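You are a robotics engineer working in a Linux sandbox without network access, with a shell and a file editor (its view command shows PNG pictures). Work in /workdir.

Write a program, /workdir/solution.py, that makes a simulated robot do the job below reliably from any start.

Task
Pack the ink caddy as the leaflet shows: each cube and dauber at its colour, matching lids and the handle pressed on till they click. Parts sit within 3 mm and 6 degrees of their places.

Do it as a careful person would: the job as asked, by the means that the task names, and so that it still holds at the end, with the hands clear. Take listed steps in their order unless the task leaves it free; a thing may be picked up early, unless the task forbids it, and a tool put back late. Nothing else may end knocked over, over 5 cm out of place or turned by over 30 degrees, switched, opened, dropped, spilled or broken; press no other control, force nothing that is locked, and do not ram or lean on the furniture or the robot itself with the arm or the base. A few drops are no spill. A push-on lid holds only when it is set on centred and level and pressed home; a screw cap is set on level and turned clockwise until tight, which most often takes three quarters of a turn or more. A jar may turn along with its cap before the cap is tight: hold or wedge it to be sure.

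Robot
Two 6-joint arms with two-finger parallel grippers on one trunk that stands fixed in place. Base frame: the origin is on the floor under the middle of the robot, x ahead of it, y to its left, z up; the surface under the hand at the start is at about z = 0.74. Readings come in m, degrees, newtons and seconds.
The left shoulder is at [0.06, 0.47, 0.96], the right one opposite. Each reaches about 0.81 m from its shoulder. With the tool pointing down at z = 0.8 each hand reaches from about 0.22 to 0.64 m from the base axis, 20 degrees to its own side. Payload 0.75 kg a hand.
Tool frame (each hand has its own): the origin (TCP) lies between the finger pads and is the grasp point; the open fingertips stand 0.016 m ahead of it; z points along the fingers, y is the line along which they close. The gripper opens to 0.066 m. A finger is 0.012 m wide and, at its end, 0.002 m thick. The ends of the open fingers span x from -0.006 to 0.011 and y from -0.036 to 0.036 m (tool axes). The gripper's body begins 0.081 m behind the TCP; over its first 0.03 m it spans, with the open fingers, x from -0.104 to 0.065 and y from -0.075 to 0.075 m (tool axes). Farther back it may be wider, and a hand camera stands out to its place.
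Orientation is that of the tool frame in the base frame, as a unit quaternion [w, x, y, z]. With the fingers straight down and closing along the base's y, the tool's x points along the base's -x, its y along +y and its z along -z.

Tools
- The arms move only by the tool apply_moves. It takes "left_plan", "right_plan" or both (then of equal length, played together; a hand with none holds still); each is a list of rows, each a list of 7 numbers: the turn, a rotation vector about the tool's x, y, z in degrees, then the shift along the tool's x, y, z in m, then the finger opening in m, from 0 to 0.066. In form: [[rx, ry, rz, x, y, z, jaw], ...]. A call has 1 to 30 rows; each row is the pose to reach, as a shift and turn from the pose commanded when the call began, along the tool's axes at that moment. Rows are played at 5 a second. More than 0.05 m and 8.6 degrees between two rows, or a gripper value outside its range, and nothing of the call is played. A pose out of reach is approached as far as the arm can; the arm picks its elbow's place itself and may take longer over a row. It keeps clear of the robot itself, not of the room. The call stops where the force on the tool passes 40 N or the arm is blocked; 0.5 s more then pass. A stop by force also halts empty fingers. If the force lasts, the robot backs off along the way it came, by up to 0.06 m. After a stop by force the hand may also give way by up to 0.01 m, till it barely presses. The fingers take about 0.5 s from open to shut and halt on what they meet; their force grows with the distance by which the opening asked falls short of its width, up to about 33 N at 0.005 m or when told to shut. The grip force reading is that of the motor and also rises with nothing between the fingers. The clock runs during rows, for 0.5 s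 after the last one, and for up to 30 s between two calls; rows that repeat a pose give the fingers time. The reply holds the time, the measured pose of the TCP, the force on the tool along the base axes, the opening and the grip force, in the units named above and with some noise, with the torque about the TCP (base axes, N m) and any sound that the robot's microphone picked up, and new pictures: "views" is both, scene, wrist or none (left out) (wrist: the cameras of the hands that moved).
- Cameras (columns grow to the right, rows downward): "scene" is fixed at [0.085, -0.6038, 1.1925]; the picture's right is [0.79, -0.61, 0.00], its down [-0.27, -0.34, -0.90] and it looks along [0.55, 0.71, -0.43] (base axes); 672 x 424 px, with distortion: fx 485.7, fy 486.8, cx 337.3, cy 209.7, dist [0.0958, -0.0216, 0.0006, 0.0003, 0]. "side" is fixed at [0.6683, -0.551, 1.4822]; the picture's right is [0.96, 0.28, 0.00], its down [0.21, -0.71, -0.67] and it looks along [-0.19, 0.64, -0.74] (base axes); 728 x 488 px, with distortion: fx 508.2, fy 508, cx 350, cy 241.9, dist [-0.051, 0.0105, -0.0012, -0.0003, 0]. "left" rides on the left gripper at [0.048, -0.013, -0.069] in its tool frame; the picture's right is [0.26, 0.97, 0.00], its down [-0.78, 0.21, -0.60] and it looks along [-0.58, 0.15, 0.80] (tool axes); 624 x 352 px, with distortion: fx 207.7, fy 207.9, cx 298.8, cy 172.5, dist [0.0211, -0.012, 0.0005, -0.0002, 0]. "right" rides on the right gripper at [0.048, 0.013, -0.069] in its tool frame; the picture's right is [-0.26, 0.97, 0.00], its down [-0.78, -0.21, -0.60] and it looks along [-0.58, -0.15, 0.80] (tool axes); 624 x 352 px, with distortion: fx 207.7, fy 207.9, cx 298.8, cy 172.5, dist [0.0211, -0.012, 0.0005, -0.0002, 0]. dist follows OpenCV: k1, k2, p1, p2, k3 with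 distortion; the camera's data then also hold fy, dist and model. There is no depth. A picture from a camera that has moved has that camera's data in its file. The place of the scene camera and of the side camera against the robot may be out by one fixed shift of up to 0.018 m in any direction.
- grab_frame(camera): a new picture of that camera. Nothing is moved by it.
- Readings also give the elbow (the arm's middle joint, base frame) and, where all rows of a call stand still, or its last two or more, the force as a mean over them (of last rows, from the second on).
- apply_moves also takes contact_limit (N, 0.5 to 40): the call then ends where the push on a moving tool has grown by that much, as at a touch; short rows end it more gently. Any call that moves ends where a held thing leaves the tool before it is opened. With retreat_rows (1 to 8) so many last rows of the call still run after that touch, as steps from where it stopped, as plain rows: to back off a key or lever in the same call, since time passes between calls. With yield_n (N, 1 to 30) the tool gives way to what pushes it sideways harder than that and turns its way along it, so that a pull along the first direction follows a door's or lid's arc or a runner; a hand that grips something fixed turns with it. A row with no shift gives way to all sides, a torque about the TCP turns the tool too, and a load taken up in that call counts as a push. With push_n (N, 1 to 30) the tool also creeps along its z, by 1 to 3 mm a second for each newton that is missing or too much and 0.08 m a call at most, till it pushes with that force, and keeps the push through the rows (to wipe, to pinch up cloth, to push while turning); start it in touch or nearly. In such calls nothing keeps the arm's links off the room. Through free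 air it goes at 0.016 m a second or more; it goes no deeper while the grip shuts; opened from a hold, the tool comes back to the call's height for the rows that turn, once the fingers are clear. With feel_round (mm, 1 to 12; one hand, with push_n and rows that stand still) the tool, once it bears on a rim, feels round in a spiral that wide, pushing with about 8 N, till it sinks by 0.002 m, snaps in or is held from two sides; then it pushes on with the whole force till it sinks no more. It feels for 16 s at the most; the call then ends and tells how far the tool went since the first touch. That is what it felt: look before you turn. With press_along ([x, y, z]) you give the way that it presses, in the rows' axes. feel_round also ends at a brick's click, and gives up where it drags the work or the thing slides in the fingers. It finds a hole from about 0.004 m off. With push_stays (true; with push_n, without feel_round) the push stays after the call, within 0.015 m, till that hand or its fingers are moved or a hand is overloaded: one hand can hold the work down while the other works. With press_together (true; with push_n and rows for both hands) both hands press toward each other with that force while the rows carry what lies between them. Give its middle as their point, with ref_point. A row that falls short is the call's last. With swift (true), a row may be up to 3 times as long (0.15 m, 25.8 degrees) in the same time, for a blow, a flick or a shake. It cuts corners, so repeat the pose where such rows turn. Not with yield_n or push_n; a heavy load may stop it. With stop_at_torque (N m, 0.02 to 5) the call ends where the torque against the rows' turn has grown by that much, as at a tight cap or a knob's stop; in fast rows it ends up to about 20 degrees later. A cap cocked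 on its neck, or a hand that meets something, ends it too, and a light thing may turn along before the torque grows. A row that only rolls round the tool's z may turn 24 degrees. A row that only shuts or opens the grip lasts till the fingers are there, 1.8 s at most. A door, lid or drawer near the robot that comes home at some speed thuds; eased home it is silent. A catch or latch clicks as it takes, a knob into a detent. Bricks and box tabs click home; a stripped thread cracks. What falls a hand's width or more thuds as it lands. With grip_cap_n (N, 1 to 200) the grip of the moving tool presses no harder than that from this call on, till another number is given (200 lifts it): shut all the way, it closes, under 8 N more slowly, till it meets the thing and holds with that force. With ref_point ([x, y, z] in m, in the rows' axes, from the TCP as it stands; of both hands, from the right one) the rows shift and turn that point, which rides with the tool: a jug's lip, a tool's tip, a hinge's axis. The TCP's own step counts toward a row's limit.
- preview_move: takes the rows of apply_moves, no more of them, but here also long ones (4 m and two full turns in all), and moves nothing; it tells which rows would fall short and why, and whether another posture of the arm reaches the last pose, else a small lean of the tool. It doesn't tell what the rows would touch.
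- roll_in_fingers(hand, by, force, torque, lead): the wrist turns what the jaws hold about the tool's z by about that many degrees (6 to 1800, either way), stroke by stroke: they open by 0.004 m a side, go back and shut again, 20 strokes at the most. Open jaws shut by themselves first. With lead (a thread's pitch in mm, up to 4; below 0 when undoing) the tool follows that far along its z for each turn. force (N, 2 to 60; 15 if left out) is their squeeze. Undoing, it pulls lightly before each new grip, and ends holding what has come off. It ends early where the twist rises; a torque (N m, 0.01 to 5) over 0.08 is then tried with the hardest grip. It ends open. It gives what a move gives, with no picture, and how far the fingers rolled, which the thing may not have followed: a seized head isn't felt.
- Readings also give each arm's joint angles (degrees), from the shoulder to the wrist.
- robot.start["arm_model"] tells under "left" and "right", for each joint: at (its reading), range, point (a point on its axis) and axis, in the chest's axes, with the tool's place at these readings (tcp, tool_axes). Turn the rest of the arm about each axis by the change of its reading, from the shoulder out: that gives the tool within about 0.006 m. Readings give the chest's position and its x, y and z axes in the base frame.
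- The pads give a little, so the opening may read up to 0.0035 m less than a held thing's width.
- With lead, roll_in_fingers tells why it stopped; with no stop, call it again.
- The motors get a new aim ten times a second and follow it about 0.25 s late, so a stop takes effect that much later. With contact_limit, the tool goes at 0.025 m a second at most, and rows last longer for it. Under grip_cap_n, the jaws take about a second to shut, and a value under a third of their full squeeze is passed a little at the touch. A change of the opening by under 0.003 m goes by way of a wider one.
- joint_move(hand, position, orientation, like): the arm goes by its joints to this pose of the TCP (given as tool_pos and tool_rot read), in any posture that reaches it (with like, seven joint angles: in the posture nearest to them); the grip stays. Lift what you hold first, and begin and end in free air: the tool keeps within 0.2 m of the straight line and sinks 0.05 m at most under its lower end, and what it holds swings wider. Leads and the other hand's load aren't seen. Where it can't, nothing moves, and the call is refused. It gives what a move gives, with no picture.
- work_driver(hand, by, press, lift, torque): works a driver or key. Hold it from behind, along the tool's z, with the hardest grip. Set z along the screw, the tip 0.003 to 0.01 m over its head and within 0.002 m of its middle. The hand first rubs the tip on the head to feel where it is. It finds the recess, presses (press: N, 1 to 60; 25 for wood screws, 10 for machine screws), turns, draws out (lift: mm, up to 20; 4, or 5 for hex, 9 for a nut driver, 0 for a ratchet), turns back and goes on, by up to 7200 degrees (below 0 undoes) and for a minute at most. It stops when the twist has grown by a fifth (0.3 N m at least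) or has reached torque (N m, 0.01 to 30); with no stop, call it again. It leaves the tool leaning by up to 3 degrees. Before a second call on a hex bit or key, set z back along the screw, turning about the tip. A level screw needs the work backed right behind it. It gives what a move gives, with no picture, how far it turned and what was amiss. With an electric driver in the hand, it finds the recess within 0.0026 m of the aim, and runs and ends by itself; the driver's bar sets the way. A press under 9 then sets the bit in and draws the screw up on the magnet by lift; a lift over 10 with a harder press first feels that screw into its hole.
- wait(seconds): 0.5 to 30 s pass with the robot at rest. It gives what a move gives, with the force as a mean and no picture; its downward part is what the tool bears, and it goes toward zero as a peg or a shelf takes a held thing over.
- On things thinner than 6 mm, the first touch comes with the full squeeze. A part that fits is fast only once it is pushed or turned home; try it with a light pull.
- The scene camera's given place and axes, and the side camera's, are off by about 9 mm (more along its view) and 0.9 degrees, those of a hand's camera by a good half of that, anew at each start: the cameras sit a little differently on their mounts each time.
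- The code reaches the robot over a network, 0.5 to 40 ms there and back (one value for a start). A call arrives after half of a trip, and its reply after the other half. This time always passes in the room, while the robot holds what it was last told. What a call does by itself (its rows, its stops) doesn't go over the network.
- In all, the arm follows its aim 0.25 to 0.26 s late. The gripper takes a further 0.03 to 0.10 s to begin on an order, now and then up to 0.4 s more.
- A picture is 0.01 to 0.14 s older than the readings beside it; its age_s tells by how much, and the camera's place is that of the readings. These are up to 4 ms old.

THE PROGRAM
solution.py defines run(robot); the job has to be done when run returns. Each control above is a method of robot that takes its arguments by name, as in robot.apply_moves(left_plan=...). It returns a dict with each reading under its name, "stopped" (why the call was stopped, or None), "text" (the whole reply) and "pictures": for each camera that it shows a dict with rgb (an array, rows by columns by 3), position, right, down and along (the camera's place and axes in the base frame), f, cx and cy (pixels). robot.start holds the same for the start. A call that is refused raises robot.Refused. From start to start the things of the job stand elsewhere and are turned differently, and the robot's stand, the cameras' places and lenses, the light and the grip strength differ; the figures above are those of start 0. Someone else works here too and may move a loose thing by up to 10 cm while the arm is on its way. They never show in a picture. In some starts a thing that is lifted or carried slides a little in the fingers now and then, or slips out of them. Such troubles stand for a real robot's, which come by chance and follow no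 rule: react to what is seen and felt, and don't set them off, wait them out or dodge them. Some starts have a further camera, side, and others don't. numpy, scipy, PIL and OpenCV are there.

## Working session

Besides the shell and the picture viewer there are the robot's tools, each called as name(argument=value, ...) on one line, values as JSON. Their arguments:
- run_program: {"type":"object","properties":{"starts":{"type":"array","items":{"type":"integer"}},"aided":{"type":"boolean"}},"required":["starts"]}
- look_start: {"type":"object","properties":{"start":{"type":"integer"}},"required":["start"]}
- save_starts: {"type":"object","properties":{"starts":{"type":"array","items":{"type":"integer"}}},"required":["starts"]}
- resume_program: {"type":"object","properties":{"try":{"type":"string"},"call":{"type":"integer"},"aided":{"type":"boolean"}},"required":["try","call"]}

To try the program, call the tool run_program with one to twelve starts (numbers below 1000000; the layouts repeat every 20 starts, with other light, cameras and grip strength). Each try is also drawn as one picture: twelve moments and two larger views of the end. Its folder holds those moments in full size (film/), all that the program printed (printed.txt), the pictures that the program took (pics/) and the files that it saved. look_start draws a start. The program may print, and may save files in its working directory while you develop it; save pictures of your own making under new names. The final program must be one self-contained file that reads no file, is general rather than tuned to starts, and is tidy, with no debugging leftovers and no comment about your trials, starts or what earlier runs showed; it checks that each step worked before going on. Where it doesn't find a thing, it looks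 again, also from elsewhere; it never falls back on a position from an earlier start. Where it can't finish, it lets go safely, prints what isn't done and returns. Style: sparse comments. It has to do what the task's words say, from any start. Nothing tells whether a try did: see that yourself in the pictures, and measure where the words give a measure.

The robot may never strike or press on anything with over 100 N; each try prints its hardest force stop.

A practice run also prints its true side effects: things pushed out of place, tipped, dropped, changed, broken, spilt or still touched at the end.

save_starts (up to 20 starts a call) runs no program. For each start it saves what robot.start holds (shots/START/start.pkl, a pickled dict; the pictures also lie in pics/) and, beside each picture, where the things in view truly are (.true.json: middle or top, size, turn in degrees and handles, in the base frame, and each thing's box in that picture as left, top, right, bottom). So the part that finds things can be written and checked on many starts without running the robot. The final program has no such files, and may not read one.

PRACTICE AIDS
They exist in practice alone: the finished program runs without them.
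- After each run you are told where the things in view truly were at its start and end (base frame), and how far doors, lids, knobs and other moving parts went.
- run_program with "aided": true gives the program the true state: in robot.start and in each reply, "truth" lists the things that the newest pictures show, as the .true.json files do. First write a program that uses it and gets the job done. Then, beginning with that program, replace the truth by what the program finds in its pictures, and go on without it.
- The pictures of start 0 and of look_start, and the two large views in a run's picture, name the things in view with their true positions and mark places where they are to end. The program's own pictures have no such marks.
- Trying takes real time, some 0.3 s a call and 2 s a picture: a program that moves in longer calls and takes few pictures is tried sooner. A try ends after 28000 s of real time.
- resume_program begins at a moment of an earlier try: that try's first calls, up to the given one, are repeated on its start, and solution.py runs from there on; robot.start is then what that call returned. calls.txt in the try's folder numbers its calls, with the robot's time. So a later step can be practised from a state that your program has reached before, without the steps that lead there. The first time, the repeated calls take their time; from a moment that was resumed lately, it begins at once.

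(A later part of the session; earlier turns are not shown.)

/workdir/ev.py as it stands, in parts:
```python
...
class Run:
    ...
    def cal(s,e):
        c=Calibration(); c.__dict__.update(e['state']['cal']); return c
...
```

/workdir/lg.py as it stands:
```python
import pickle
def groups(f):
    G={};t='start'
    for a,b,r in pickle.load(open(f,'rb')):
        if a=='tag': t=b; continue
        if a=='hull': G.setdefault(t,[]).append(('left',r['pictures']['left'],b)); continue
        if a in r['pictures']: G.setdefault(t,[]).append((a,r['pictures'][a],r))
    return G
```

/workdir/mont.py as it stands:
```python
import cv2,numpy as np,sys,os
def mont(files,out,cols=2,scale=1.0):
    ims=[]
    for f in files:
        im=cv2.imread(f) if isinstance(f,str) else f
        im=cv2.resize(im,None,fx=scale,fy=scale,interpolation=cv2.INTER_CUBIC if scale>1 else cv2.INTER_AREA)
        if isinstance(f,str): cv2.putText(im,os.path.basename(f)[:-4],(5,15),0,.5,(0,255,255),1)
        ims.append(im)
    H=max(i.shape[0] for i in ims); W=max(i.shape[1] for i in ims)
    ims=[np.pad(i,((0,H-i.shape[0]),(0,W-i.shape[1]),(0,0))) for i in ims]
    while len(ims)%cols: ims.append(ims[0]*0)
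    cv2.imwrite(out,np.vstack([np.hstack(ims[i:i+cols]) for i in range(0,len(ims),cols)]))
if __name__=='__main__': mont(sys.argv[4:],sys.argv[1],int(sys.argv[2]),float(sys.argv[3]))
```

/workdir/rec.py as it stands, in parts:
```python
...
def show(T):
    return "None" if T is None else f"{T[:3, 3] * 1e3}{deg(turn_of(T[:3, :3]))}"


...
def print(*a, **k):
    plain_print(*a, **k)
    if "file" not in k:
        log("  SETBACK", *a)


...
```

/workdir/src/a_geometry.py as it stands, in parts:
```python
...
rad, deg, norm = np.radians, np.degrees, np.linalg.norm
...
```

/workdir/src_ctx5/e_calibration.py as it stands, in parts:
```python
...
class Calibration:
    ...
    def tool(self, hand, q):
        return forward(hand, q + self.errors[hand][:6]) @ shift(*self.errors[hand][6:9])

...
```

```bash
cd /workdir; cat src/i_plan.py; cat ev.py; cat dv.py
```

```text
# ---------------------------------------------------------------- planning

REGRASP, BERTH = 6, 0.325


def parking(hand):
    return pointing((0.33, 0.4 * SIDE[hand], 0.98))


def gaps(boxes, points):
    """The distance of each box from each set of points."""
    low, high = points.min((0, 1)), points.max((0, 1))
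    rows = [box.distance(points).min(1) for box in boxes if box.distance((low + high) / 2) < norm(high - low) / 2 + 0.02]
    return np.array([np.ones(len(points)), *rows])


def trail(caddy, hook, pull):
    """The caddy's poses as a point of it is pulled along the table."""
    poses = [caddy]
    for step in [pull / 12] * 12:
        arm = poses[-1][:3, :3] @ hook * [1, 1, 0]
        R = rz(np.cross(arm, step)[2] / (0.07 ** 2 + arm @ arm))
        poses.append(frame(R @ poses[-1][:3, :3], poses[-1][:3, 3] + step + arm - R @ arm))
    return np.array(poses)


class Move:
    """One hand takes a part from a pose to another, or to its place."""

    def __init__(self, hand, pitch, opening, source, target, packs):
        self.hand, self.pitch, self.opening = hand, pitch, opening
        self.source, self.target, self.packs = source, target, packs


class Planner:
    """Chooses poses by their cost, which is infinite where an arm doesn't reach or the gripper would touch something."""

    def __init__(self, scene, calibration):
        self.scene, self.calibration = scene, calibration

    def strain(self, hand, tools):
        q = self.calibration.joints(hand, np.array([tools, moved(tools, 0.06 * Z)]))
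        slack = deg(np.minimum(q - LOWEST, HIGHEST - q)).min((0, -1))
        return np.where(slack > 0, 2 * np.exp(-abs(slack) / 6) + 0.15 * q[0, ..., 5] ** 2, np.inf)

    def crowding(self, tools, opening, but=None):
        points = apply(tools, gripper(opening))
        sweep = np.concatenate([points + rise * upward(tools)[:, None] for rise in (0, 0.02, 0.05)], 1)
        below, beside = gaps([WORKTOP, *self.scene.floors()], points), gaps(self.scene.obstacles(but), sweep)
        cost = 1.5 * np.exp(-abs(below) / (3 * MM)).sum(0) + 3 * np.exp(-abs(beside) / (4 * MM)).sum(0)
        return np.where(np.minimum(below.min(0), beside.min(0)) > 0, cost, np.inf)

    def costs(self, part, poses, opening, most_roll=5):
        """The cost of each grasp, by the part's pose, the hand, the pitch and the side that is taken."""
        tools = poses[:, None, None] @ part.spins @ part.grasps[:, None]
        lean, roll = deg(np.arctan2(-tools[..., 2, 0], -tools[..., 2, 2])), deg(np.arcsin(abs(tools[..., 2, 1]).clip(0, 1)))
        worth = (abs(lean) < 56) & (roll < most_roll)
        tools, cost = tools[worth], ((lean[worth] - 12) / 25) ** 2 + (roll[worth] / 14) ** 2
        cost = cost + np.array([self.strain(hand, tools) for hand in SIDE])
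        reached = np.isfinite(cost).any(0)
        if reached.any():
            cost[:, reached] += self.crowding(tools[reached], opening, part)
        costs = np.full((2, *worth.shape), np.inf)
        costs[:, worth] = cost
        return costs.swapaxes(0, 1)

    def rests(self, part, opening, avoid=()):
        """Poses of the part at a few clear spots of the table, and their costs."""
        grid = np.stack(np.meshgrid(np.arange(0.26, 0.6, 0.02), np.arange(-0.44, 0.45, 0.02), TABLE), -1).reshape(-1, 3)
        room = np.min([box.distance(grid) for box in [*self.scene.floors(), *self.scene.obstacles(part), *avoid]], 0)
        spots = [grid[(np.minimum(room, 0.08) - 0.2 * norm(grid[:, :2] - anchor, axis=1) + (room > 0.04)).argmax()]
                 for anchor in ((0.34, 0.3), (0.34, -0.3), (0.5, 0))]
        poses = [part.rests(spot) for spot in spots]
        return np.concatenate(poses), np.concatenate([self.costs(part, group, opening) for group in poses])

    def plan(self, part, avoid=None):
        """The first move of the cheapest way to the part's place; or, with boxes to avoid, a move to a clear spot."""
        goal = self.scene.caddy @ part.place
        last = self.costs(part, goal[None], part.width + 9 * MM)
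        last[:, :, (PITCHES < part.pitches[0]) | (PITCHES > part.pitches[1])] = np.inf
        for opening in part.width + np.array([13, 6]) * MM:
            first = self.costs(part, part.pose[None], opening, 32)[0]
            poses, costs, onward = goal[None], last, np.zeros(1)
            if avoid is not None:
                poses, costs = self.rests(part, opening, avoid)
                onward = REGRASP * (poses[:, 2, 2] < 0.5)
            elif not (first.min(-1) + last.min(-1)).min() < REGRASP + first.min() + last.min():
                poses, costs = (np.concatenate(pair) for pair in zip((poses, costs), self.rests(part, opening)))
                between_poses = (costs.min(-1)[:, None] + costs.min(-1)).min((2, 3)) + REGRASP
                onward = np.r_[0, np.full(len(poses) - 1, np.inf)]
                for _ in range(3):
                    onward = np.minimum(onward, (between_poses + onward).min(1))
            total = first.min(-1) + costs.min(-1) + onward[:, None, None]
            k, hand, pitch = np.unravel_index(total.argmin(), total.shape)
            if np.isfinite(total.min()):
                source, target = (part.spins[cost[hand, pitch].argmin()] for cost in (first, costs[k]))
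                return Move(list(SIDE)[hand], pitch, opening, part.pose @ source, poses[k] @ target, avoid is None and k == 0)
        return None

    def rest_for(self, part, hand, pitch):
        """Where a hand can put down the part it holds."""
        poses, costs = self.rests(part, part.width + 13 * MM)
        costs = costs[:, list(SIDE).index(hand), pitch]
        k, side = np.unravel_index(costs.argmin(), costs.shape)
        return poses[k] @ part.spins[side]

    def vantage(self, spot, distance, swerve=0, hands=tuple(SIDE)):
        """The hand and the tool pose that look down on a spot most easily."""
        leans, options = np.arange(0, 46, 5), []
        for hand, short in itertools.product(hands, (0, 0.04, 0.08, 0.14)):
            aim = spot + short * unit((parking(hand)[:3, 3] - spot) * [1, 1, 0])
            tools = pointing(aim, bearing(hand, aim) + swerve, leans) @ shift(0.01, 0, -distance)
            costs = self.strain(hand, tools) + self.crowding(tools, OPEN) + (leans / 20) ** 2 + 150 * short
            options += [(cost, hand, tool) for cost, tool in zip(costs, tools)]
        cost, hand, tool = min(options, key=lambda option: option[0])
        if not np.isfinite(cost):
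            raise Setback("no arm can look there")
        return hand, tool

    def lookout(self, hand, holder):
        """A pose from which a hand sees both legs of the handle while the other hand, at this pose, sets it in."""
        headings = np.arange(-180, 180, 10)
        tools = pointing(apply(self.scene.caddy, 0.045 * Z), headings, 40) @ shift(0.02, 0, -0.16)
        other = Box(holder @ shift(-0.02, 0, -0.15), (0.09, 0.08, 0.1))
        costs = self.strain(hand, tools) + self.crowding(tools, OPEN) + 4 * np.cos(rad(headings) - yaw_of(self.scene.caddy)) ** 2
        costs += 5 * np.exp(-gaps([other], apply(tools, gripper(OPEN))).min(0) / 0.012)
        costs += 10 * (SIDE[hand] * np.sin(rad(headings)) > 0.2)
        return tools[costs.argmin()]

    def haul(self):
        """The hole by which to draw the caddy into both arms' reach, the pull, and the poses that it passes."""
        scene, options = self.scene, []
        rim = apply(shift(z=5 * MM), square_edges(np.zeros(3), 0.104, 0.086, DARK, 9)[:, :3])
        taken = [dauber.place[:2, 3] for dauber in scene.daubers if dauber.packed]
        for hook, y in itertools.product(map(hole, SLOTS), np.arange(-0.03, 0.031, 0.015)):
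            if not any(norm(hook[:2] - place) < MM for place in taken):
                pull = np.array([BERTH, y, TABLE]) - scene.caddy[:3, 3]
                poses = trail(scene.caddy, hook, pull)
                points = apply(poses[1:], rim)
                loose = [box for part in scene.parts if not (part.lost or part.packed) for box in part.solids(part.pose)]
                cost = abs(poses[-1, 1, 3]) / 0.02 + apart(poses[0], poses[-1])[1] / 15 - poses[0, :3, :3] @ hook @ unit(pull) / 0.05
                cost += 6 * np.exp(-gaps(scene.floors(), points).min() / 0.006) + 2 * (gaps(loose, points).min(1) < 0.012).sum()
                options.append((cost, hook, pull, poses))
        return min(options, key=lambda option: option[0])[1:]

    def hooking(self, spot, pull):
        """The hand, heading and lean with which the fingertips get from a spot to the end of a pull."""
        leans, options = np.arange(10, 41, 2.5), []
        for hand, swerve in itertools.product(SIDE, (0, 15, -15)):
            heading = bearing(hand, spot) + swerve
            ends = [pointing(end, heading, leans) @ shift(*-TIP) for end in (spot, spot + pull)]
            costs = self.strain(hand, ends[0]) + self.strain(hand, ends[1]) + (leans / 15) ** 2 + abs(heading) / 60
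            costs += self.crowding(moved(ends[0], 0.008 * Z), 0)
            options += [(cost, hand, heading, lean) for cost, lean in zip(costs, leans)]
        return min(options)[1:]


# offline loader: Run("022_start20").view(call) -> View, .scene(call) -> Scene as it was
from dv import *
from PIL import Image
import os
class Run:
    def __init__(s,folder):
        s.folder=f'/workdir/runs/{folder}'; s.events=load(s.folder+'/events.pkl')
        s.looks={e['call']:e for e in s.events if e['kind']=='look'}
        grabs=[int(l.split()[0]) for l in open(s.folder+'/calls.txt') if 'grab_frame' in l]
        pics=sorted((f for f in glob.glob(s.folder+'/pics/*.png') if not os.path.basename(f).startswith('000')),key=lambda f:int(os.path.basename(f).split('_')[0]))
        s.pics={c:f[:-4] for c,f in zip(grabs[::-1],pics[::-1])}
    def cal(s,e):
        c=Calibration(); c.__dict__.update(e['state']['cal']); return c
    def view(s,call,cal=None):
        e=s.looks[call]; base=s.pics[call]; assert base.endswith(e['hand'])
        j=json.load(open(base+'.json')); j['rgb']=np.array(Image.open(base+'.png').convert('RGB'))
        v=View(j,e['hand'],e['q'],e['opening']); c=cal or s.cal(e); c.place(v); hide_fingers(v,c.mounts[v.hand]); v.call=call; return v
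    def scene(s,call):
        st=next(e for e in s.events if e['call']>=call)['state']; sc=Scene(); sc.caddy,sc.leaflet=st['caddy'],st['leaflet']
        for h in SIDE: sc.mats[h].pose=st['mats'][h]
        for p,d in zip(sc.parts,st['parts']): p.__dict__.update(d)
        return sc
    def truth(s,call): return s.looks[call]['truth']
def part_of(sc,name): return next(p for p in sc.parts if str(p)==name)
def tile(ims,cols):
    h=max(i.shape[0] for i in ims); w=max(i.shape[1] for i in ims); rows=-(-len(ims)//cols); out=np.zeros((rows*h,cols*w,3),np.uint8)
    for k,i in enumerate(ims): out[k//cols*h:k//cols*h+i.shape[0],k%cols*w:k%cols*w+i.shape[1]]=i
    return out
def label(im,t): cv2.putText(im,str(t),(3,14),0,.5,(0,255,255),1,cv2.LINE_AA); return im
import glob,pickle,time,sys,json
exec(''.join(open(f).read() for f in sorted(glob.glob('/workdir/src/*.py'))))
from mont import mont
from lg import groups
np.set_printoptions(precision=2,suppress=True,linewidth=170)
def toolpose(r,h):
    w,x,y,z=r[h+'_tool_rot']; return frame(Rotation.from_quat([x,y,z,w]).as_matrix(),r[h+'_tool_pos'])
def mkview(h,pic,r):
    T=toolpose(r,h); v=View(pic,h,inverse(h,T),r[h+'_width']); v.tool=T; v.pose=T@nominal_mount(h); v.hand=h; return v
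def darkmask(v):
    d=(v.rgb.max(2)<62).astype(np.uint8); d=cv2.morphologyEx(d,cv2.MORPH_OPEN,np.ones((5,5)))
    n,l=cv2.connectedComponents(d); m=np.isin(l,[k for k in np.unique(l[-3:]) if k]); v.free*=1-cv2.dilate(m.astype(np.uint8),np.ones((7,7)))
def draw(v,items,scale=2,crop=None,gamma=1):
    im=cv2.resize((255*(np.clip(v.rgb,0,255)/255)**gamma).astype(np.uint8)[:,:,::-1],None,fx=scale,fy=scale,interpolation=cv2.INTER_CUBIC)
    for model,T in items:
        e=model(apply(inv(T),v.pose[:3,3]))
        if not len(e): continue
        seen,n,found,st=match_edges(v,inv(v.pose)@T,e,2); at=v.project(apply(T,e[:,:3]))
        for p,s,f,k in zip(at,seen,found,st):
            c=(255,0,255) if not s else (0,255,0) if k>0 and norm(f-p)<.8 else (0,0,255)
            if abs(p).max()<2000: cv2.circle(im,tuple((((p+.5)*scale-.5)*16).astype(int)),16,c,-1,cv2.LINE_AA,4)
    if crop is not None: im=im[max(0,int(crop[0]*scale)):int(crop[1]*scale),max(0,int(crop[2]*scale)):int(crop[3]*scale)]
    return im.copy()
def calibrate(fingers,groups_,verbose=True):
    C=Calibration()
    for g in fingers: C.add_fingers(g[0],fit_fingers(mkview(*g),g[0]))
    for grp in groups_:
      cad=None
      for g in grp:
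        v=mkview(*g); C.place(v); hide_fingers(v,C.mounts[v.hand]); t=time.time()
        f=Fit(None) if cad is None else fit_pose([v],caddy_edges,cad,spread(3,10),(10,8,6,4,3,2,2))
        if f.share<.7:
            f=seek_caddy(v)
            if cad is not None and abs(wrap(yaw_of(f.pose)-yaw_of(cad)))>1.5: f=fit_pose([v],caddy_edges,f.pose@frame(rz(np.pi)),spread(4,15),(2,2))
        if f.share<.7 or f.count<50: print('skip',f.share); continue
        if cad is None: C.add_place(f.pose)
        else:
            if verbose: print(v.hand,'pred err',twist_of(inv(cad)@f.pose)*[57,57,57,1e3,1e3,1e3],round(f.share,2),round(f.count),end=' ')
        cad=C.add_sighting(v,f)
        if verbose: print(cad[:2,3]*1e3,deg(C.offsets[v.hand]),round(time.time()-t,2))
    return C,cad
def loadview(f):
    d,Ts=pickle.load(open(f,'rb')); v=View.__new__(View); v.__dict__.update(d); return v,Ts
def load(f):
    out=[]
    with open(f,'rb') as h:
        while True:
            try: out.append(pickle.load(h))
            except EOFError: return out
def show(T): return f"{T[:3,3]*1e3} {deg(turn_of(T[:3,:3]))}"
def around(v,p,r=45):
    x,y=v.project(np.array([p]))[0]; return (y-r,y+r,x-r,x+r)
```

```bash
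cd /workdir; sed -n '121,160p' runs/023_start20/log.txt | cut -c1-200; echo ......; grep -n "work \|HEARD\|seatfit\|SETBACK\|REFUSED" runs/023_start23/log.txt | grep -v "work miss" | cut -c1-160 | tail -42; echo ......; grep -n "SETBACK\|REFUSED\|inspect\|doubts\|seatfit\|found" runs/023_start36/log.txt | cut -c1-160 | tail -50
```

```text
 183  371.1   101   doubts ['red dauber']
 183  371.1   101 advance red lid 1 caddy [330.5  25.8]
 183  371.1   101   move red lid right pitch 37.5 open 46 from [ 519.8 -271.1  755.5] tilt 0 lean 38 PACK lean 38
 186  382.2   101     update  [-0.9  3.  -0.5][-0.  -0.   0.2] err [4.7 3.  1. ] tilt 0/0 []
 188  384.0   101     close 0.88 [ 0.   0.3 -0.3][ 0.  -0.  -0.2] err [4.8 3.2 0.6] tilt 0/0
 190  386.9   102     work miss [-0.2  0.   0.3] [-3.7, -2.0, 2.7]
 191  388.0   102     gripped 0.0324
 194  396.4   102     held 0.71 [-0.4 -0.  -0.1][-0.  15.2  0.1]
 196  398.4   102     fit follow_caddy 0.75 60 [0.4 0.4 0.7][-0.  -0.1  0.2]
 196  398.4   102     held 0.77 [-0.2 -0.  -0.1][-0.2  0.8  0.3]
 200  402.6   102     settled [-0.6  0.2  0.5]
 201  404.5   102     work [0.5 1.9 5.3][ 0.2 -0.6 -0.1] [-6.4, -11.8, 11.9]
 202  406.1   102    HEARD snap STOP None
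 202  406.1   102     work [1.1 1.5 3.7][ 0.3 -0.5 -0.1] [-6.1, -8.7, 22.8]
 203  406.1   102 REFUSED apply_moves row 1 steps farther than a row can; nothing moved
 203  406.1   102 Traceback (most recent call last):
  File "solution.py", line 2071, in run
    plain_run(REC)
    ~~~~~~~~~^^^^^
  File "solution.py", line 1854, in run
    job.pack()
    ~~~~~~~~^^
  File "solution.py", line 1842, in pack
    self.attempt(self.advance, part)
    ~~~~~~~~~~~~^^^^^^^^^^^^^^^^^^^^
  File "solution.py", line 1823, in attempt
    action(*arguments)
    ~~~~~~^^^^^^^^^^^^
  File "solution.py", line 1924, in outer
    result = inner(*a, **k)
  File "solution.py", line 1796, in advance
    return self.transfer(part, move)
           ~~~~~~~~~~~~~^^^^^^^^^^^^
  File "solution.py", line 1924, in outer
    result = inner(*a, **k)
  File "solution.py", line 1738, in transfer
    self.release(arm, part.width + 9 * MM)
    ~~~~~~~~~~~~^^^^^^^^^^^^^^^^^^^^^^^^^^
  File "solution.py", line 1656, in release
    arm.relax()
......
46:  77  191.0    84     work [0.9 0.6 2.9][ 4.7 -4.9 -0.1] [-4.3, 6.3, 5.1]
47:  78  194.1    84     work [-1.7 -1.2  0.4][-0.3  0.1 -0.1] [-7.6, 11.6, 13.8]
48:  82  199.0    84     seatfit red cube 0.90 [ 0.4 -0.8  0. ][0.7 0.9 0. ]
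58:  95  224.8    86     work [-0.   0.7  4.7][ 5.1 -4.7 -0. ] [1.9, -0.6, 9.1]
59:  96  228.0    86     work [-1.  -1.4  2.5][-0.2 -0.1 -0.1] [-7.5, 10.5, 14.0]
62: 105  239.5    86     work [ 1.1 -0.   1. ][ 4.7 -4.6 -0.1] [2.3, -1.0, 10.3]
63: 106  242.6    86     work [-1.4 -2.2 -0.6][-0.3  0.4 -0.1] [-7.1, 12.2, 13.4]
64: 110  246.4    86     seatfit orange cube 0.92 [-0.  -0.9  1.1][-0.8  1.5  0.3]
74: 124  269.3    88     work [-0.   0.1  2.5][ 4.6 -4.7 -0.1] [1.0, -2.7, 9.1]
75: 125  272.5    88     work [-2.1 -1.9  0.2][-0.2  0.2  0.2] [-5.5, 9.8, 13.6]
76: 129  276.9    88     seatfit yellow cube 0.92 [-0.1 -1.1  0.5][-2.3  0.6  0.7]
83: 135  287.0    89   SETBACK green cube, the fingers don't get round it
92: 151  310.7    90     work [-0.2  0.6  3.2][ 4.8 -4.5 -0.1] [0.5, -1.1, 10.8]
93: 152  313.9    90     work [-1.3 -0.5  0.6][-0.2  0.3 -0.1] [-7.9, 7.1, 15.3]
94: 156  318.8    90     seatfit green cube 0.88 [ 0.1 -0.4  0.6][ 0.2  1.5 -0.8]
104: 168  339.6    91     work [0.3 0.9 3.2][ 4.5 -4.4 -0.5] [-4.1, 6.2, 6.7]
105: 169  342.8    91     work [-0.5 -0.3  1. ][-0.3  0.1 -0.2] [-6.4, 8.7, 14.2]
106: 173  346.8    91     seatfit blue cube 0.83 [0.7 0.3 0.5][0.6 0.3 0.2]
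116: 190  376.1    92     work [-0.3 -0.2  2.9][ 4.6 -4.5  0.1] [-0.6, -1.2, 8.0]
117: 191  379.3    93     work [-0.9 -0.4  0.8][-0.2  0.2  0.1] [-4.3, 6.3, 10.9]
118: 195  383.3    93     seatfit purple cube 0.84 [-0.7  0.4  0.4][ 0.3  1.7 -0.2]
121: 197  388.0    93     seatfit orange cube 0.92 [ 1.3 -1.6  1.4][ 1.  -0.2  0.3]
131: 213  417.7    94     work [1.4 0.2 0.7][-0.1  0.1 -0.2] [-5.0, -7.5, 7.5]
132: 214  419.3    94    HEARD snap STOP None
133: 214  419.3    94     work [ 1.1  0.6 -0.7][ 0.1  0.2 -0.1] [3.5, 1.8, 19.5]
134: 218  423.3    95     seatfit red lid 0.97 [-0.3  0.7  0.4][ 0.9 -0.2 -0.2]
144: 230  446.8    96     work [-0.5  0.4  1.2][ 0.1 -0.1  0.1] [-0.3, -0.4, 9.1]
145: 231  448.3    96    HEARD snap STOP None
146: 231  448.3    96     work [-0.4  0.2 -0.5][-0.2 -0.2  0.1] [4.4, 7.8, 20.0]
147: 235  452.3    96     seatfit orange lid 0.95 [ 0.1 -0.2  0.4][ 1.2 -0.4 -0.3]
157: 250  480.3    97     work [-0.5  0.2 -0.1][-0.1 -0.2 -0. ] [-0.6, -0.6, 9.5]
158: 251  481.8    97    HEARD snap STOP None
159: 251  481.8    97     work [-0.4  0.5 -1.2][ 0.1 -0.2 -0. ] [0.8, 6.0, 14.9]
160: 255  485.8    97     seatfit yellow lid 0.96 [-0.6 -0.5  0.1][ 0.8 -0.5  0. ]
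170: 270  509.9    98     work [-1.   0.2  1.9][ 0.2 -0.2  0.1] [-0.9, -1.3, 9.3]
171: 271  511.5    98    HEARD snap STOP None
172: 271  511.5    98     work [-0.9  0.8  0.9][ 0.2 -0.1  0.2] [7.2, 13.1, 18.4]
173: 272  511.5    98 REFUSED apply_moves row 1 steps farther than a row can; nothing moved
218: 272  511.5    98   SETBACK     ~~~~~~~~~~~~^^^^^^^^^^^^^^^^^^^^^^^^^^
......
41:  63  169.0    79   SETBACK red cube, things are not as they were last seen
45:  67  176.0    80   SETBACK red cube, things are not as they were last seen
56:  86  206.0    81     seatfit red cube 0.70 [0.1 0.1 1.2][-0.1 -0.4  0.1]
68: 103  235.8    83     seatfit orange cube 0.79 [ 0.2 -0.   0.7][-0.  -1.1 -0.3]
80: 123  267.5    84     seatfit yellow cube 0.73 [ 0.4  1.  -0.4][0.1 0.4 0.2]
92: 143  299.5    86     seatfit green cube 0.88 [ 0.5 -0.1  0.1][-0.4  0.1  0.3]
104: 163  333.1    88     seatfit blue cube 0.95 [0.4 0.3 0.9][-0.7  0.5  0.4]
116: 181  362.4    90     seatfit purple cube 0.85 [ 0.2 -0.7  0.9][-1.6 -0.4  0.4]
118: 181  362.4    90 inspect
119: 183  365.5    90   doubts []
139: 219  436.9    95     seatfit red lid 0.92 [-0.7 -0.3 -0.3][0.8 0.2 0.1]
152: 240  473.2    96     seatfit orange lid 0.93 [ 0.6 -0.4 -0.4][1.  0.  0.5]
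166: 260  501.2    97     seatfit yellow lid 0.94 [ 0.8 -0.4 -0.6][ 0.8 -0.6 -0.1]
179: 279  528.4    98     seatfit green lid 0.86 [-0.3  0.3 -0.2][ 1.7 -1.  -0.2]
192: 296  555.8   100     seatfit blue lid 0.91 [0.1 0.2 0.3][ 1.3 -0.6 -1.1]
205: 316  586.6   101     seatfit purple lid 0.85 [ 0.4 -0.5  0.5][ 0.6  0.4 -0.6]
207: 316  586.6   101 inspect
208: 318  590.0   101     seatfit red cube 0.00 [0. 0. 0.][ 0. -0.  0.]
209: 318  590.0   101     seatfit orange cube 0.00 [0. 0. 0.][ 0. -0.  0.]
210: 318  590.0   101     seatfit yellow cube 0.00 [0. 0. 0.][ 0. -0.  0.]
211: 318  590.0   101     seatfit green cube 0.00 [0. 0. 0.][ 0. -0.  0.]
212: 318  590.0   101     seatfit blue cube 0.00 [0. 0. 0.][ 0. -0.  0.]
213: 318  590.0   101     seatfit purple cube 0.00 [0. 0. 0.][ 0. -0.  0.]
214: 320  593.9   101     seatfit red cube 0.00 [0. 0. 0.][ 0. -0. -0.]
215: 320  593.9   101     seatfit orange cube 0.00 [0. 0. 0.][ 0. -0. -0.]
216: 320  593.9   101     seatfit yellow cube 0.00 [0. 0. 0.][ 0. -0. -0.]
217: 320  593.9   101     seatfit green cube 0.00 [0. 0. 0.][ 0. -0. -0.]
218: 320  593.9   101     seatfit blue cube 0.00 [0. 0. 0.][ 0. -0. -0.]
219: 320  593.9   101     seatfit purple cube 0.00 [0. 0. 0.][ 0. -0. -0.]
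220: 323  606.1   102     seatfit red cube 0.00 [0. 0. 0.][0. 0. 0.]
221: 323  606.1   102     seatfit orange cube 0.00 [0. 0. 0.][0. 0. 0.]
222: 323  606.1   102     seatfit yellow cube 0.00 [0. 0. 0.][0. 0. 0.]
223: 323  606.1   102     seatfit green cube 0.00 [0. 0. 0.][0. 0. 0.]
224: 323  606.1   102     seatfit blue cube 0.00 [0. 0. 0.][0. 0. 0.]
225: 323  606.1   102     seatfit purple cube 0.00 [0. 0. 0.][0. 0. 0.]
226: 325  609.9   102     seatfit red cube 0.00 [0. 0. 0.][-0. -0.  0.]
227: 325  609.9   102     seatfit orange cube 0.00 [0. 0. 0.][-0. -0.  0.]
228: 325  609.9   102     seatfit yellow cube 0.00 [0. 0. 0.][-0. -0.  0.]
229: 325  609.9   102     seatfit green cube 0.00 [0. 0. 0.][-0. -0.  0.]
230: 325  609.9   102     seatfit blue cube 0.00 [0. 0. 0.][-0. -0.  0.]
231: 325  609.9   102     seatfit purple cube 0.00 [0. 0. 0.][-0. -0.  0.]
232: 325  609.9   102   doubts ['red cube', 'orange cube', 'yellow cube', 'green cube', 'blue cube', 'purple cube']
234: 363  697.7   108   SETBACK orange cube, it is not to be seen
236: 403  791.4   114   SETBACK orange cube, it is not to be seen
238: 443  884.4   119   SETBACK orange cube, it is not to be seen
240: 485 1002.3   125   SETBACK yellow cube, it is not to be seen
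242: 527 1120.6   132   SETBACK yellow cube, it is not to be seen
244: 555 1204.9   136 REFUSED apply_moves row 1 steps farther than a row can; nothing moved
288: 555 1204.9   136   SETBACK  behold
```

```bash
cd /workdir; tail -4 runs/023_start20/calls.txt | cut -c1-900; echo; tail -3 runs/023_start23/calls.txt | cut -c1-900; echo; tail -3 runs/023_start36/calls.txt | cut -c1-700; cat src/a_geometry.py
```

```text
199 401.6 s apply_moves
200 402.6 s apply_moves
201 404.5 s apply_moves
202 406.1 s apply_moves

269 507.6 s apply_moves
270 509.9 s apply_moves
271 511.5 s apply_moves

552 1198.8 s grab_frame
553 1204.9 s apply_moves
554 1205.0 s grab_frame
"""Packs the ink caddy in the leaflet's order: cubes, lids, daubers, handle.

The caddy is drawn into reach of both arms. All poses come from fitting the edges of
simple models to the wrist pictures; the caddy also serves to calibrate the arms.
"""
import itertools

import cv2
import numpy as np
from scipy.optimize import least_squares, linear_sum_assignment
from scipy.spatial.transform import Rotation

rad, deg, norm = np.radians, np.degrees, np.linalg.norm
MM = 0.001
X, Y, Z = np.eye(3)
CORNERS = np.array(list(itertools.product((-1, 1), repeat=3)))
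TABLE = 0.74


# ---------------------------------------------------------------- geometry

def frame(R=np.eye(3), p=(0, 0, 0)):
    """A pose, or a stack of poses."""
    T = np.zeros((*np.broadcast_shapes(np.shape(R)[:-2], np.shape(p)[:-1]), 4, 4))
    T[..., :3, :3], T[..., :3, 3], T[..., 3, 3] = R, p, 1
    return T


def shift(x=0, y=0, z=0):
    return frame(p=(x, y, z))


def inv(T):
    R = T[..., :3, :3].swapaxes(-1, -2)
    return frame(R, -(R @ T[..., :3, 3:])[..., 0])


def apply(T, points):
    if T.ndim > 2:
        return points @ T[..., :3, :3].swapaxes(-1, -2) + T[..., None, :3, 3]
    return np.asarray(points) @ T[:3, :3].T + T[:3, 3]


def moved(T, step):
    return frame(T[..., :3, :3], T[..., :3, 3] + step)


def about(axis):
    """The function that gives the rotations about this axis."""
    cross = np.cross(np.eye(3), axis)

    def rotation(angle):
        angle = np.asarray(angle)[..., None, None]
        return np.eye(3) + np.sin(angle) * cross + (1 - np.cos(angle)) * (cross @ cross)
    return rotation


ry, rz = about(Y), about(Z)


def turn(vector):
    return cv2.Rodrigues(np.asarray(vector, float))[0]


def turn_of(R):
    return Rotation.from_matrix(R).as_rotvec()


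def twist(x):
    return frame(turn(x[:3]), x[3:6])


def twist_of(T):
    return np.r_[turn_of(T[:3, :3]), T[:3, 3]]


def apart(A, B):
    """The distance between two poses, and the angle in degrees."""
    change = twist_of(inv(A) @ B)
    return norm(change[3:]), deg(norm(change[:3]))


def flat(x, y, yaw=0.0, z=TABLE):
    return frame(rz(yaw), (x, y, z))


def yaw_of(T):
    return np.arctan2(T[1, 0], T[0, 0])


def tilt_of(T):
    return deg(np.arccos(np.clip(T[2, 2], -1, 1)))


def unit(v):
    v = np.asarray(v, float)
    return v / np.sqrt(v * v @ np.ones((v.shape[-1], 1)) + 1e-24)


def largest(v):
    return np.maximum(np.maximum(v[..., 0], v[..., 1]), v[..., 2])


def wrap(angle, period=2 * np.pi):
    return (angle + period / 2) % period - period / 2


def spread(degrees, millimetres):
    """Standard deviations of a twist."""
    return np.r_[rad(np.broadcast_to(degrees, 3)), MM * np.broadcast_to(millimetres, 3)]


def pointing(position, heading=0.0, lean=0.0):
    """Tool pose with the fingers down, leaning by so many degrees toward the heading."""
    return frame(rz(rad(heading)) @ ry(np.pi - rad(lean)), position)


class Box:
    def __init__(self, pose, half):
        self.pose, self.half = pose, np.asarray(half, float)

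    def placed(self, T):
        return Box(T @ self.pose, self.half)

    def distance(self, points):
        beyond = abs((points - self.pose[:3, 3]) @ self.pose[:3, :3]) - self.half
        return np.sqrt(np.maximum(beyond, 0) ** 2 @ np.ones(3)) + np.minimum(largest(beyond), 0)

    def hides(self, points, eye, margin=0.0):
        """Whether the box lies between each point and the eye."""
        start = (points - self.pose[:3, 3]) @ self.pose[:3, :3]
        way = (eye - points) @ self.pose[:3, :3] + 1e-12
        middle, span = -start / way, (self.half + margin) / abs(way)
        enter, leave = largest(middle - span), -largest(-middle - span)
        return (enter < leave) & (leave > 0) & (enter < 1)

    def crust(self, step):
        """Points on the surface, at most a step apart."""
        grid = np.stack(np.meshgrid(*[np.linspace(-1, 1, int(2 * half / step) + 2) for half in self.half]), -1).reshape(-1, 3)
        return apply(self.pose, grid[abs(grid).max(1) == 1] * self.half)

    @property
    def corners(self):
        return apply(self.pose, CORNERS * self.half)


def block(half_x, half_y, bottom, top, x=0.0, y=0.0):
    """An upright box, given in millimetres."""
    return Box(shift(x * MM, y * MM, (bottom + top) / 2 * MM), np.array([half_x, half_y, (top - bottom) / 2]) * MM)


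# ---------------------------------------------------------------- kinematics

SIDE = {"left": 1, "right": -1}
UPPER_ARM, BEND, FOREARM, HAND = np.hypot(0.0596, 0.3), np.arctan2(0.0596, 0.3), 0.3, 0.1997
LOWEST, HIGHEST = rad([-170, -60, 26, -120, 9, -168]), rad([170, 65, 150, 120, 120, 168])


def shoulder(hand):
    return np.array([0.06, 0.47 * SIDE[hand], 0.96])


def bearing(hand, spot):
    x, y, _ = spot - shoulder(hand)
    return deg(np.arctan2(y, x))


def forward(hand, q):
    s = -SIDE[hand]
    waist = rz(s * q[0])
    forearm = waist @ ry(q[1] + q[2])
    R = forearm @ rz(s * q[3]) @ ry(q[4]) @ rz(s * q[5])
    upper = waist @ ry(q[1] + BEND)[:, 2] * UPPER_ARM
    return frame(R, shoulder(hand) + upper + forearm[:, 2] * FOREARM + R[:, 2] * HAND)


def inverse(hand, T):
    """Joint angles for tool poses; beyond reach, those of the nearly stretched arm."""
    s = -SIDE[hand]
    x, y, z = np.moveaxis(T[..., :3, 3] - T[..., :3, 2] * HAND - shoulder(hand), -1, 0)
    c = np.clip((x * x + y * y + z * z - UPPER_ARM ** 2 - FOREARM ** 2) / (2 * UPPER_ARM * FOREARM), -1, 0.985)
    bend, waist = np.arccos(c), np.arctan2(y, x)
    upper = np.arctan2(np.hypot(x, y), z) - np.arctan2(FOREARM * np.sin(bend), UPPER_ARM + FOREARM * c)
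    M = (rz(waist) @ ry(upper + bend)).swapaxes(-1, -2) @ T[..., :3, :3]
    return np.stack([s * waist, upper - BEND, bend + BEND, s * np.arctan2(M[..., 1, 2], M[..., 0, 2]),
                     np.arccos(np.clip(M[..., 2, 2], -1, 1)), s * np.arctan2(M[..., 2, 1], -M[..., 2, 0])], -1)


def jacobian(hand, q):
    """Twist of the tool, in its own frame, for each joint."""
    back = inv(forward(hand, q))
    return np.array([twist_of(back @ forward(hand, q + step)) for step in np.eye(6) * 1e-6]).T / 1e-6


def joints_read(hand, reply):
    """Joint angles from both the joints' and the tool's readings."""
    q = rad(reply[f"{hand}_joint angles"])[[0, 1, 3, 4, 5, 6]]
    w, x, y, z = reply[f"{hand}_tool_rot"]
    read = frame(Rotation.from_quat([x, y, z, w]).as_matrix(), reply[f"{hand}_tool_pos"])
    J = jacobian(hand, q) / spread(0.06, 0.1)[:, None]
    miss = twist_of(inv(forward(hand, q)) @ read) / spread(0.06, 0.1)
    return q + np.linalg.solve(J.T @ J + np.eye(6) / rad(0.045) ** 2, J.T @ miss)


def nominal_mount(hand):
    s = SIDE[hand]
    along = unit([-0.5756, 0.1522 * s, 0.8034])
    right = unit(np.cross(along, Z)) * np.sign(np.cross(along, Z)[1])
    return frame(np.c_[right, np.cross(along, right), along], (0.048, -0.013 * s, -0.069))
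```

View /workdir/runs/023_start36/film.png

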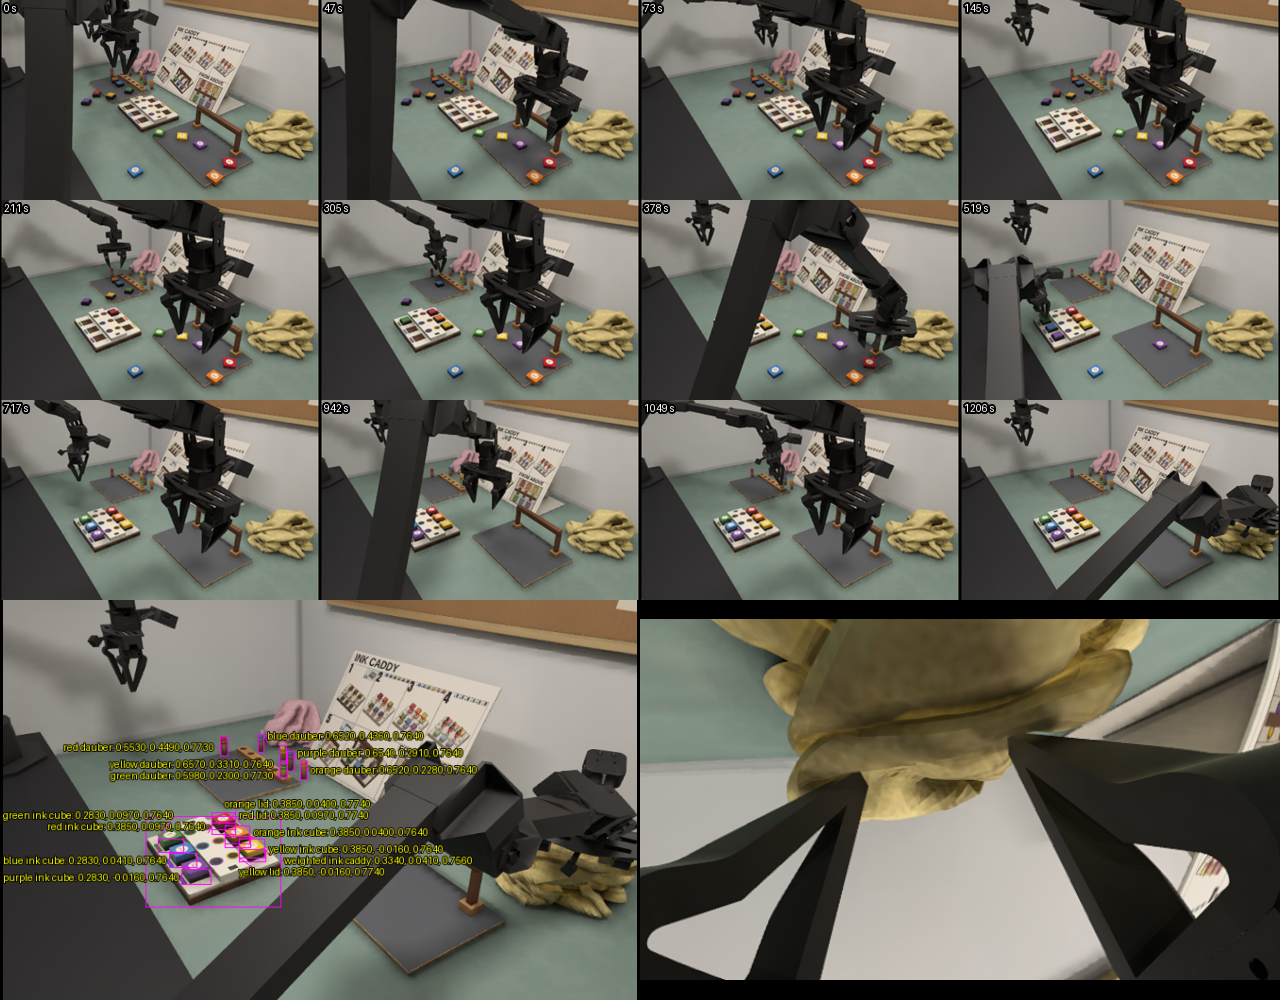

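```bash
cd /workdir; cat > y1.py <<'E'
from ev import *
r=Run('023_start36')
for c in sorted(r.looks)[-8:]:
    e=r.looks[c]; a=e['state']['arms'][e['hand']]
    print(c,e['hand'],e['by'],deg(e['q']),'cmd-q',deg(a['command']-e['q']),'bias',deg(a['bias']),show(r.cal(e).tool(e['hand'],e['q'])))
E
OMP_NUM_THREADS=1 python y1.py; sed -n 76,92p runs/023_start23/log.txt | cut -c1-200
```

```text
535 left behold [60.96 38.7  60.45 -1.99 78.38  3.63] cmd-q [ 0.35 -0.22 -0.97 -0.08  0.03  0.03] bias [ 0.1  -0.02  0.01 -0.15 -0.12  0.06] [325.63  11.04 911.36] [ -89.98 -155.61    0.27]
538 right behold [52.88 17.   96.62  0.2  65.49 20.23] cmd-q [ 0.09 -0.06 -0.62 -0.16 -0.37  0.21] bias [-0.04  0.15  0.13 -0.2  -0.2   0.02] [ 311.12 -134.12  910.02] [  50.47 -172.68   -0.48]
541 left behold [48.56 41.72 57.62 -8.81 64.21 29.4 ] cmd-q [ 0.22 -0.25 -0.73 -0.08 -0.38  0.26] bias [ 0.07 -0.03  0.17  0.09 -0.18  0.08] [473.2   51.01 904.86] [ 33.98 161.55  -4.62]
544 right behold [39.51 30.59 74.52 -0.01 74.19 20.4 ] cmd-q [-0.02  0.22 -1.35  0.13  0.06 -0.14] bias [-0.19  0.35 -0.26  0.   -0.21 -0.24] [ 438.9  -155.    910.17] [  29.91 -177.35   -0.09]
547 left behold [ 49.81  10.3  106.59  -2.39  60.29  24.53] cmd-q [ 0.13 -0.27 -0.35 -0.05 -0.39  0.14] bias [-0.02 -0.18  0.41  0.09 -0.22  0.  ] [312.07 184.44 910.67] [ 43.69 174.38  -0.05]
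549 left behold [34.48 30.09 75.63 -2.08 71.51 24.13] cmd-q [-0.36 -0.63 -0.03  0.08 -0.07  0.06] bias [-0.14 -0.27  0.63 -0.03 -0.25  0.12] [470.27 199.43 910.53] [ 20.5  178.76  -0.37]
552 right behold [34.16 42.88 54.39 -3.91 72.77 23.64] cmd-q [ 0.13 -0.65 -0.2  -0.22 -0.27  0.12] bias [ 0.05 -0.1   0.42  0.04 -0.41  0.09] [ 543.02 -155.12  904.31] [-16.88 169.35   1.8 ]
554 right behold [  3.56  62.81  42.72  32.11  37.13 -46.7 ] cmd-q [-0.28 -0.19 -1.62 -0.34  0.55  0.5 ] bias [-0.07  0.12 -0.81 -0.29  0.28  0.43] [ 759.48 -360.57  819.94] [-36.44 131.43  15.29]
 129  276.9    88     seatfit yellow cube 0.92 [-0.1 -1.1  0.5][-2.3  0.6  0.7]
 129  276.9    88     packed yellow cube err [ 1.6 -4.2  0. ] tilt 0/0
 129  276.9    88 advance green cube 1 caddy [326.6  29.3]
 129  276.9    88   move green cube left pitch 7.5 open 46 from [522.1 214.  760.4] tilt 0 lean 7 PACK lean 7
 131  282.4    89     update  [-0.3  0.9 -0.7][0.  0.1 0.4] err [ 5.  -7.   0.8] tilt 0/0 []
 133  284.1    89     close 0.92 [ 0.  -0.  -0.1][-0.  -0.1 -0. ] err [ 5.  -7.   0.7] tilt 0/0
 135  287.0    89     work miss [-1.9  1.5 -3.4] [-2.9, 1.6, 2.5]
 135  287.0    89   SETBACK green cube, the fingers don't get round it
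 137  290.0    89 advance green cube 2 caddy [326.6  29.3]
 137  290.0    89   move green cube left pitch 7.5 open 46 from [522.  215.  759.7] tilt 0 lean 7 PACK lean 7
 139  291.9    89     update  [ 0.1 -0.3 -0.3][-0.   0.1 -0. ] err [ 5.  -7.3  0.3] tilt 0/0 []
 141  293.7    89     close 0.92 [-0.   0.1  0.2][ 0. -0. -0.] err [ 5.  -7.2  0.6] tilt 0/0
 143  296.3    89     work miss [-0.7 -0.1 -1.5] [1.4, -0.8, 1.3]
 144  297.4    89     gripped 0.0318
 147  305.6    90     held 0.84 [ 0.4  0.  -0.3][ 0.1  1.1 -0.1]
 150  309.0    90     settled [-0.3  0.1  0.7]
 151  310.7    90     work [-0.2  0.6  3.2][ 4.8 -4.5 -0.1] [0.5, -1.1, 10.8]
```

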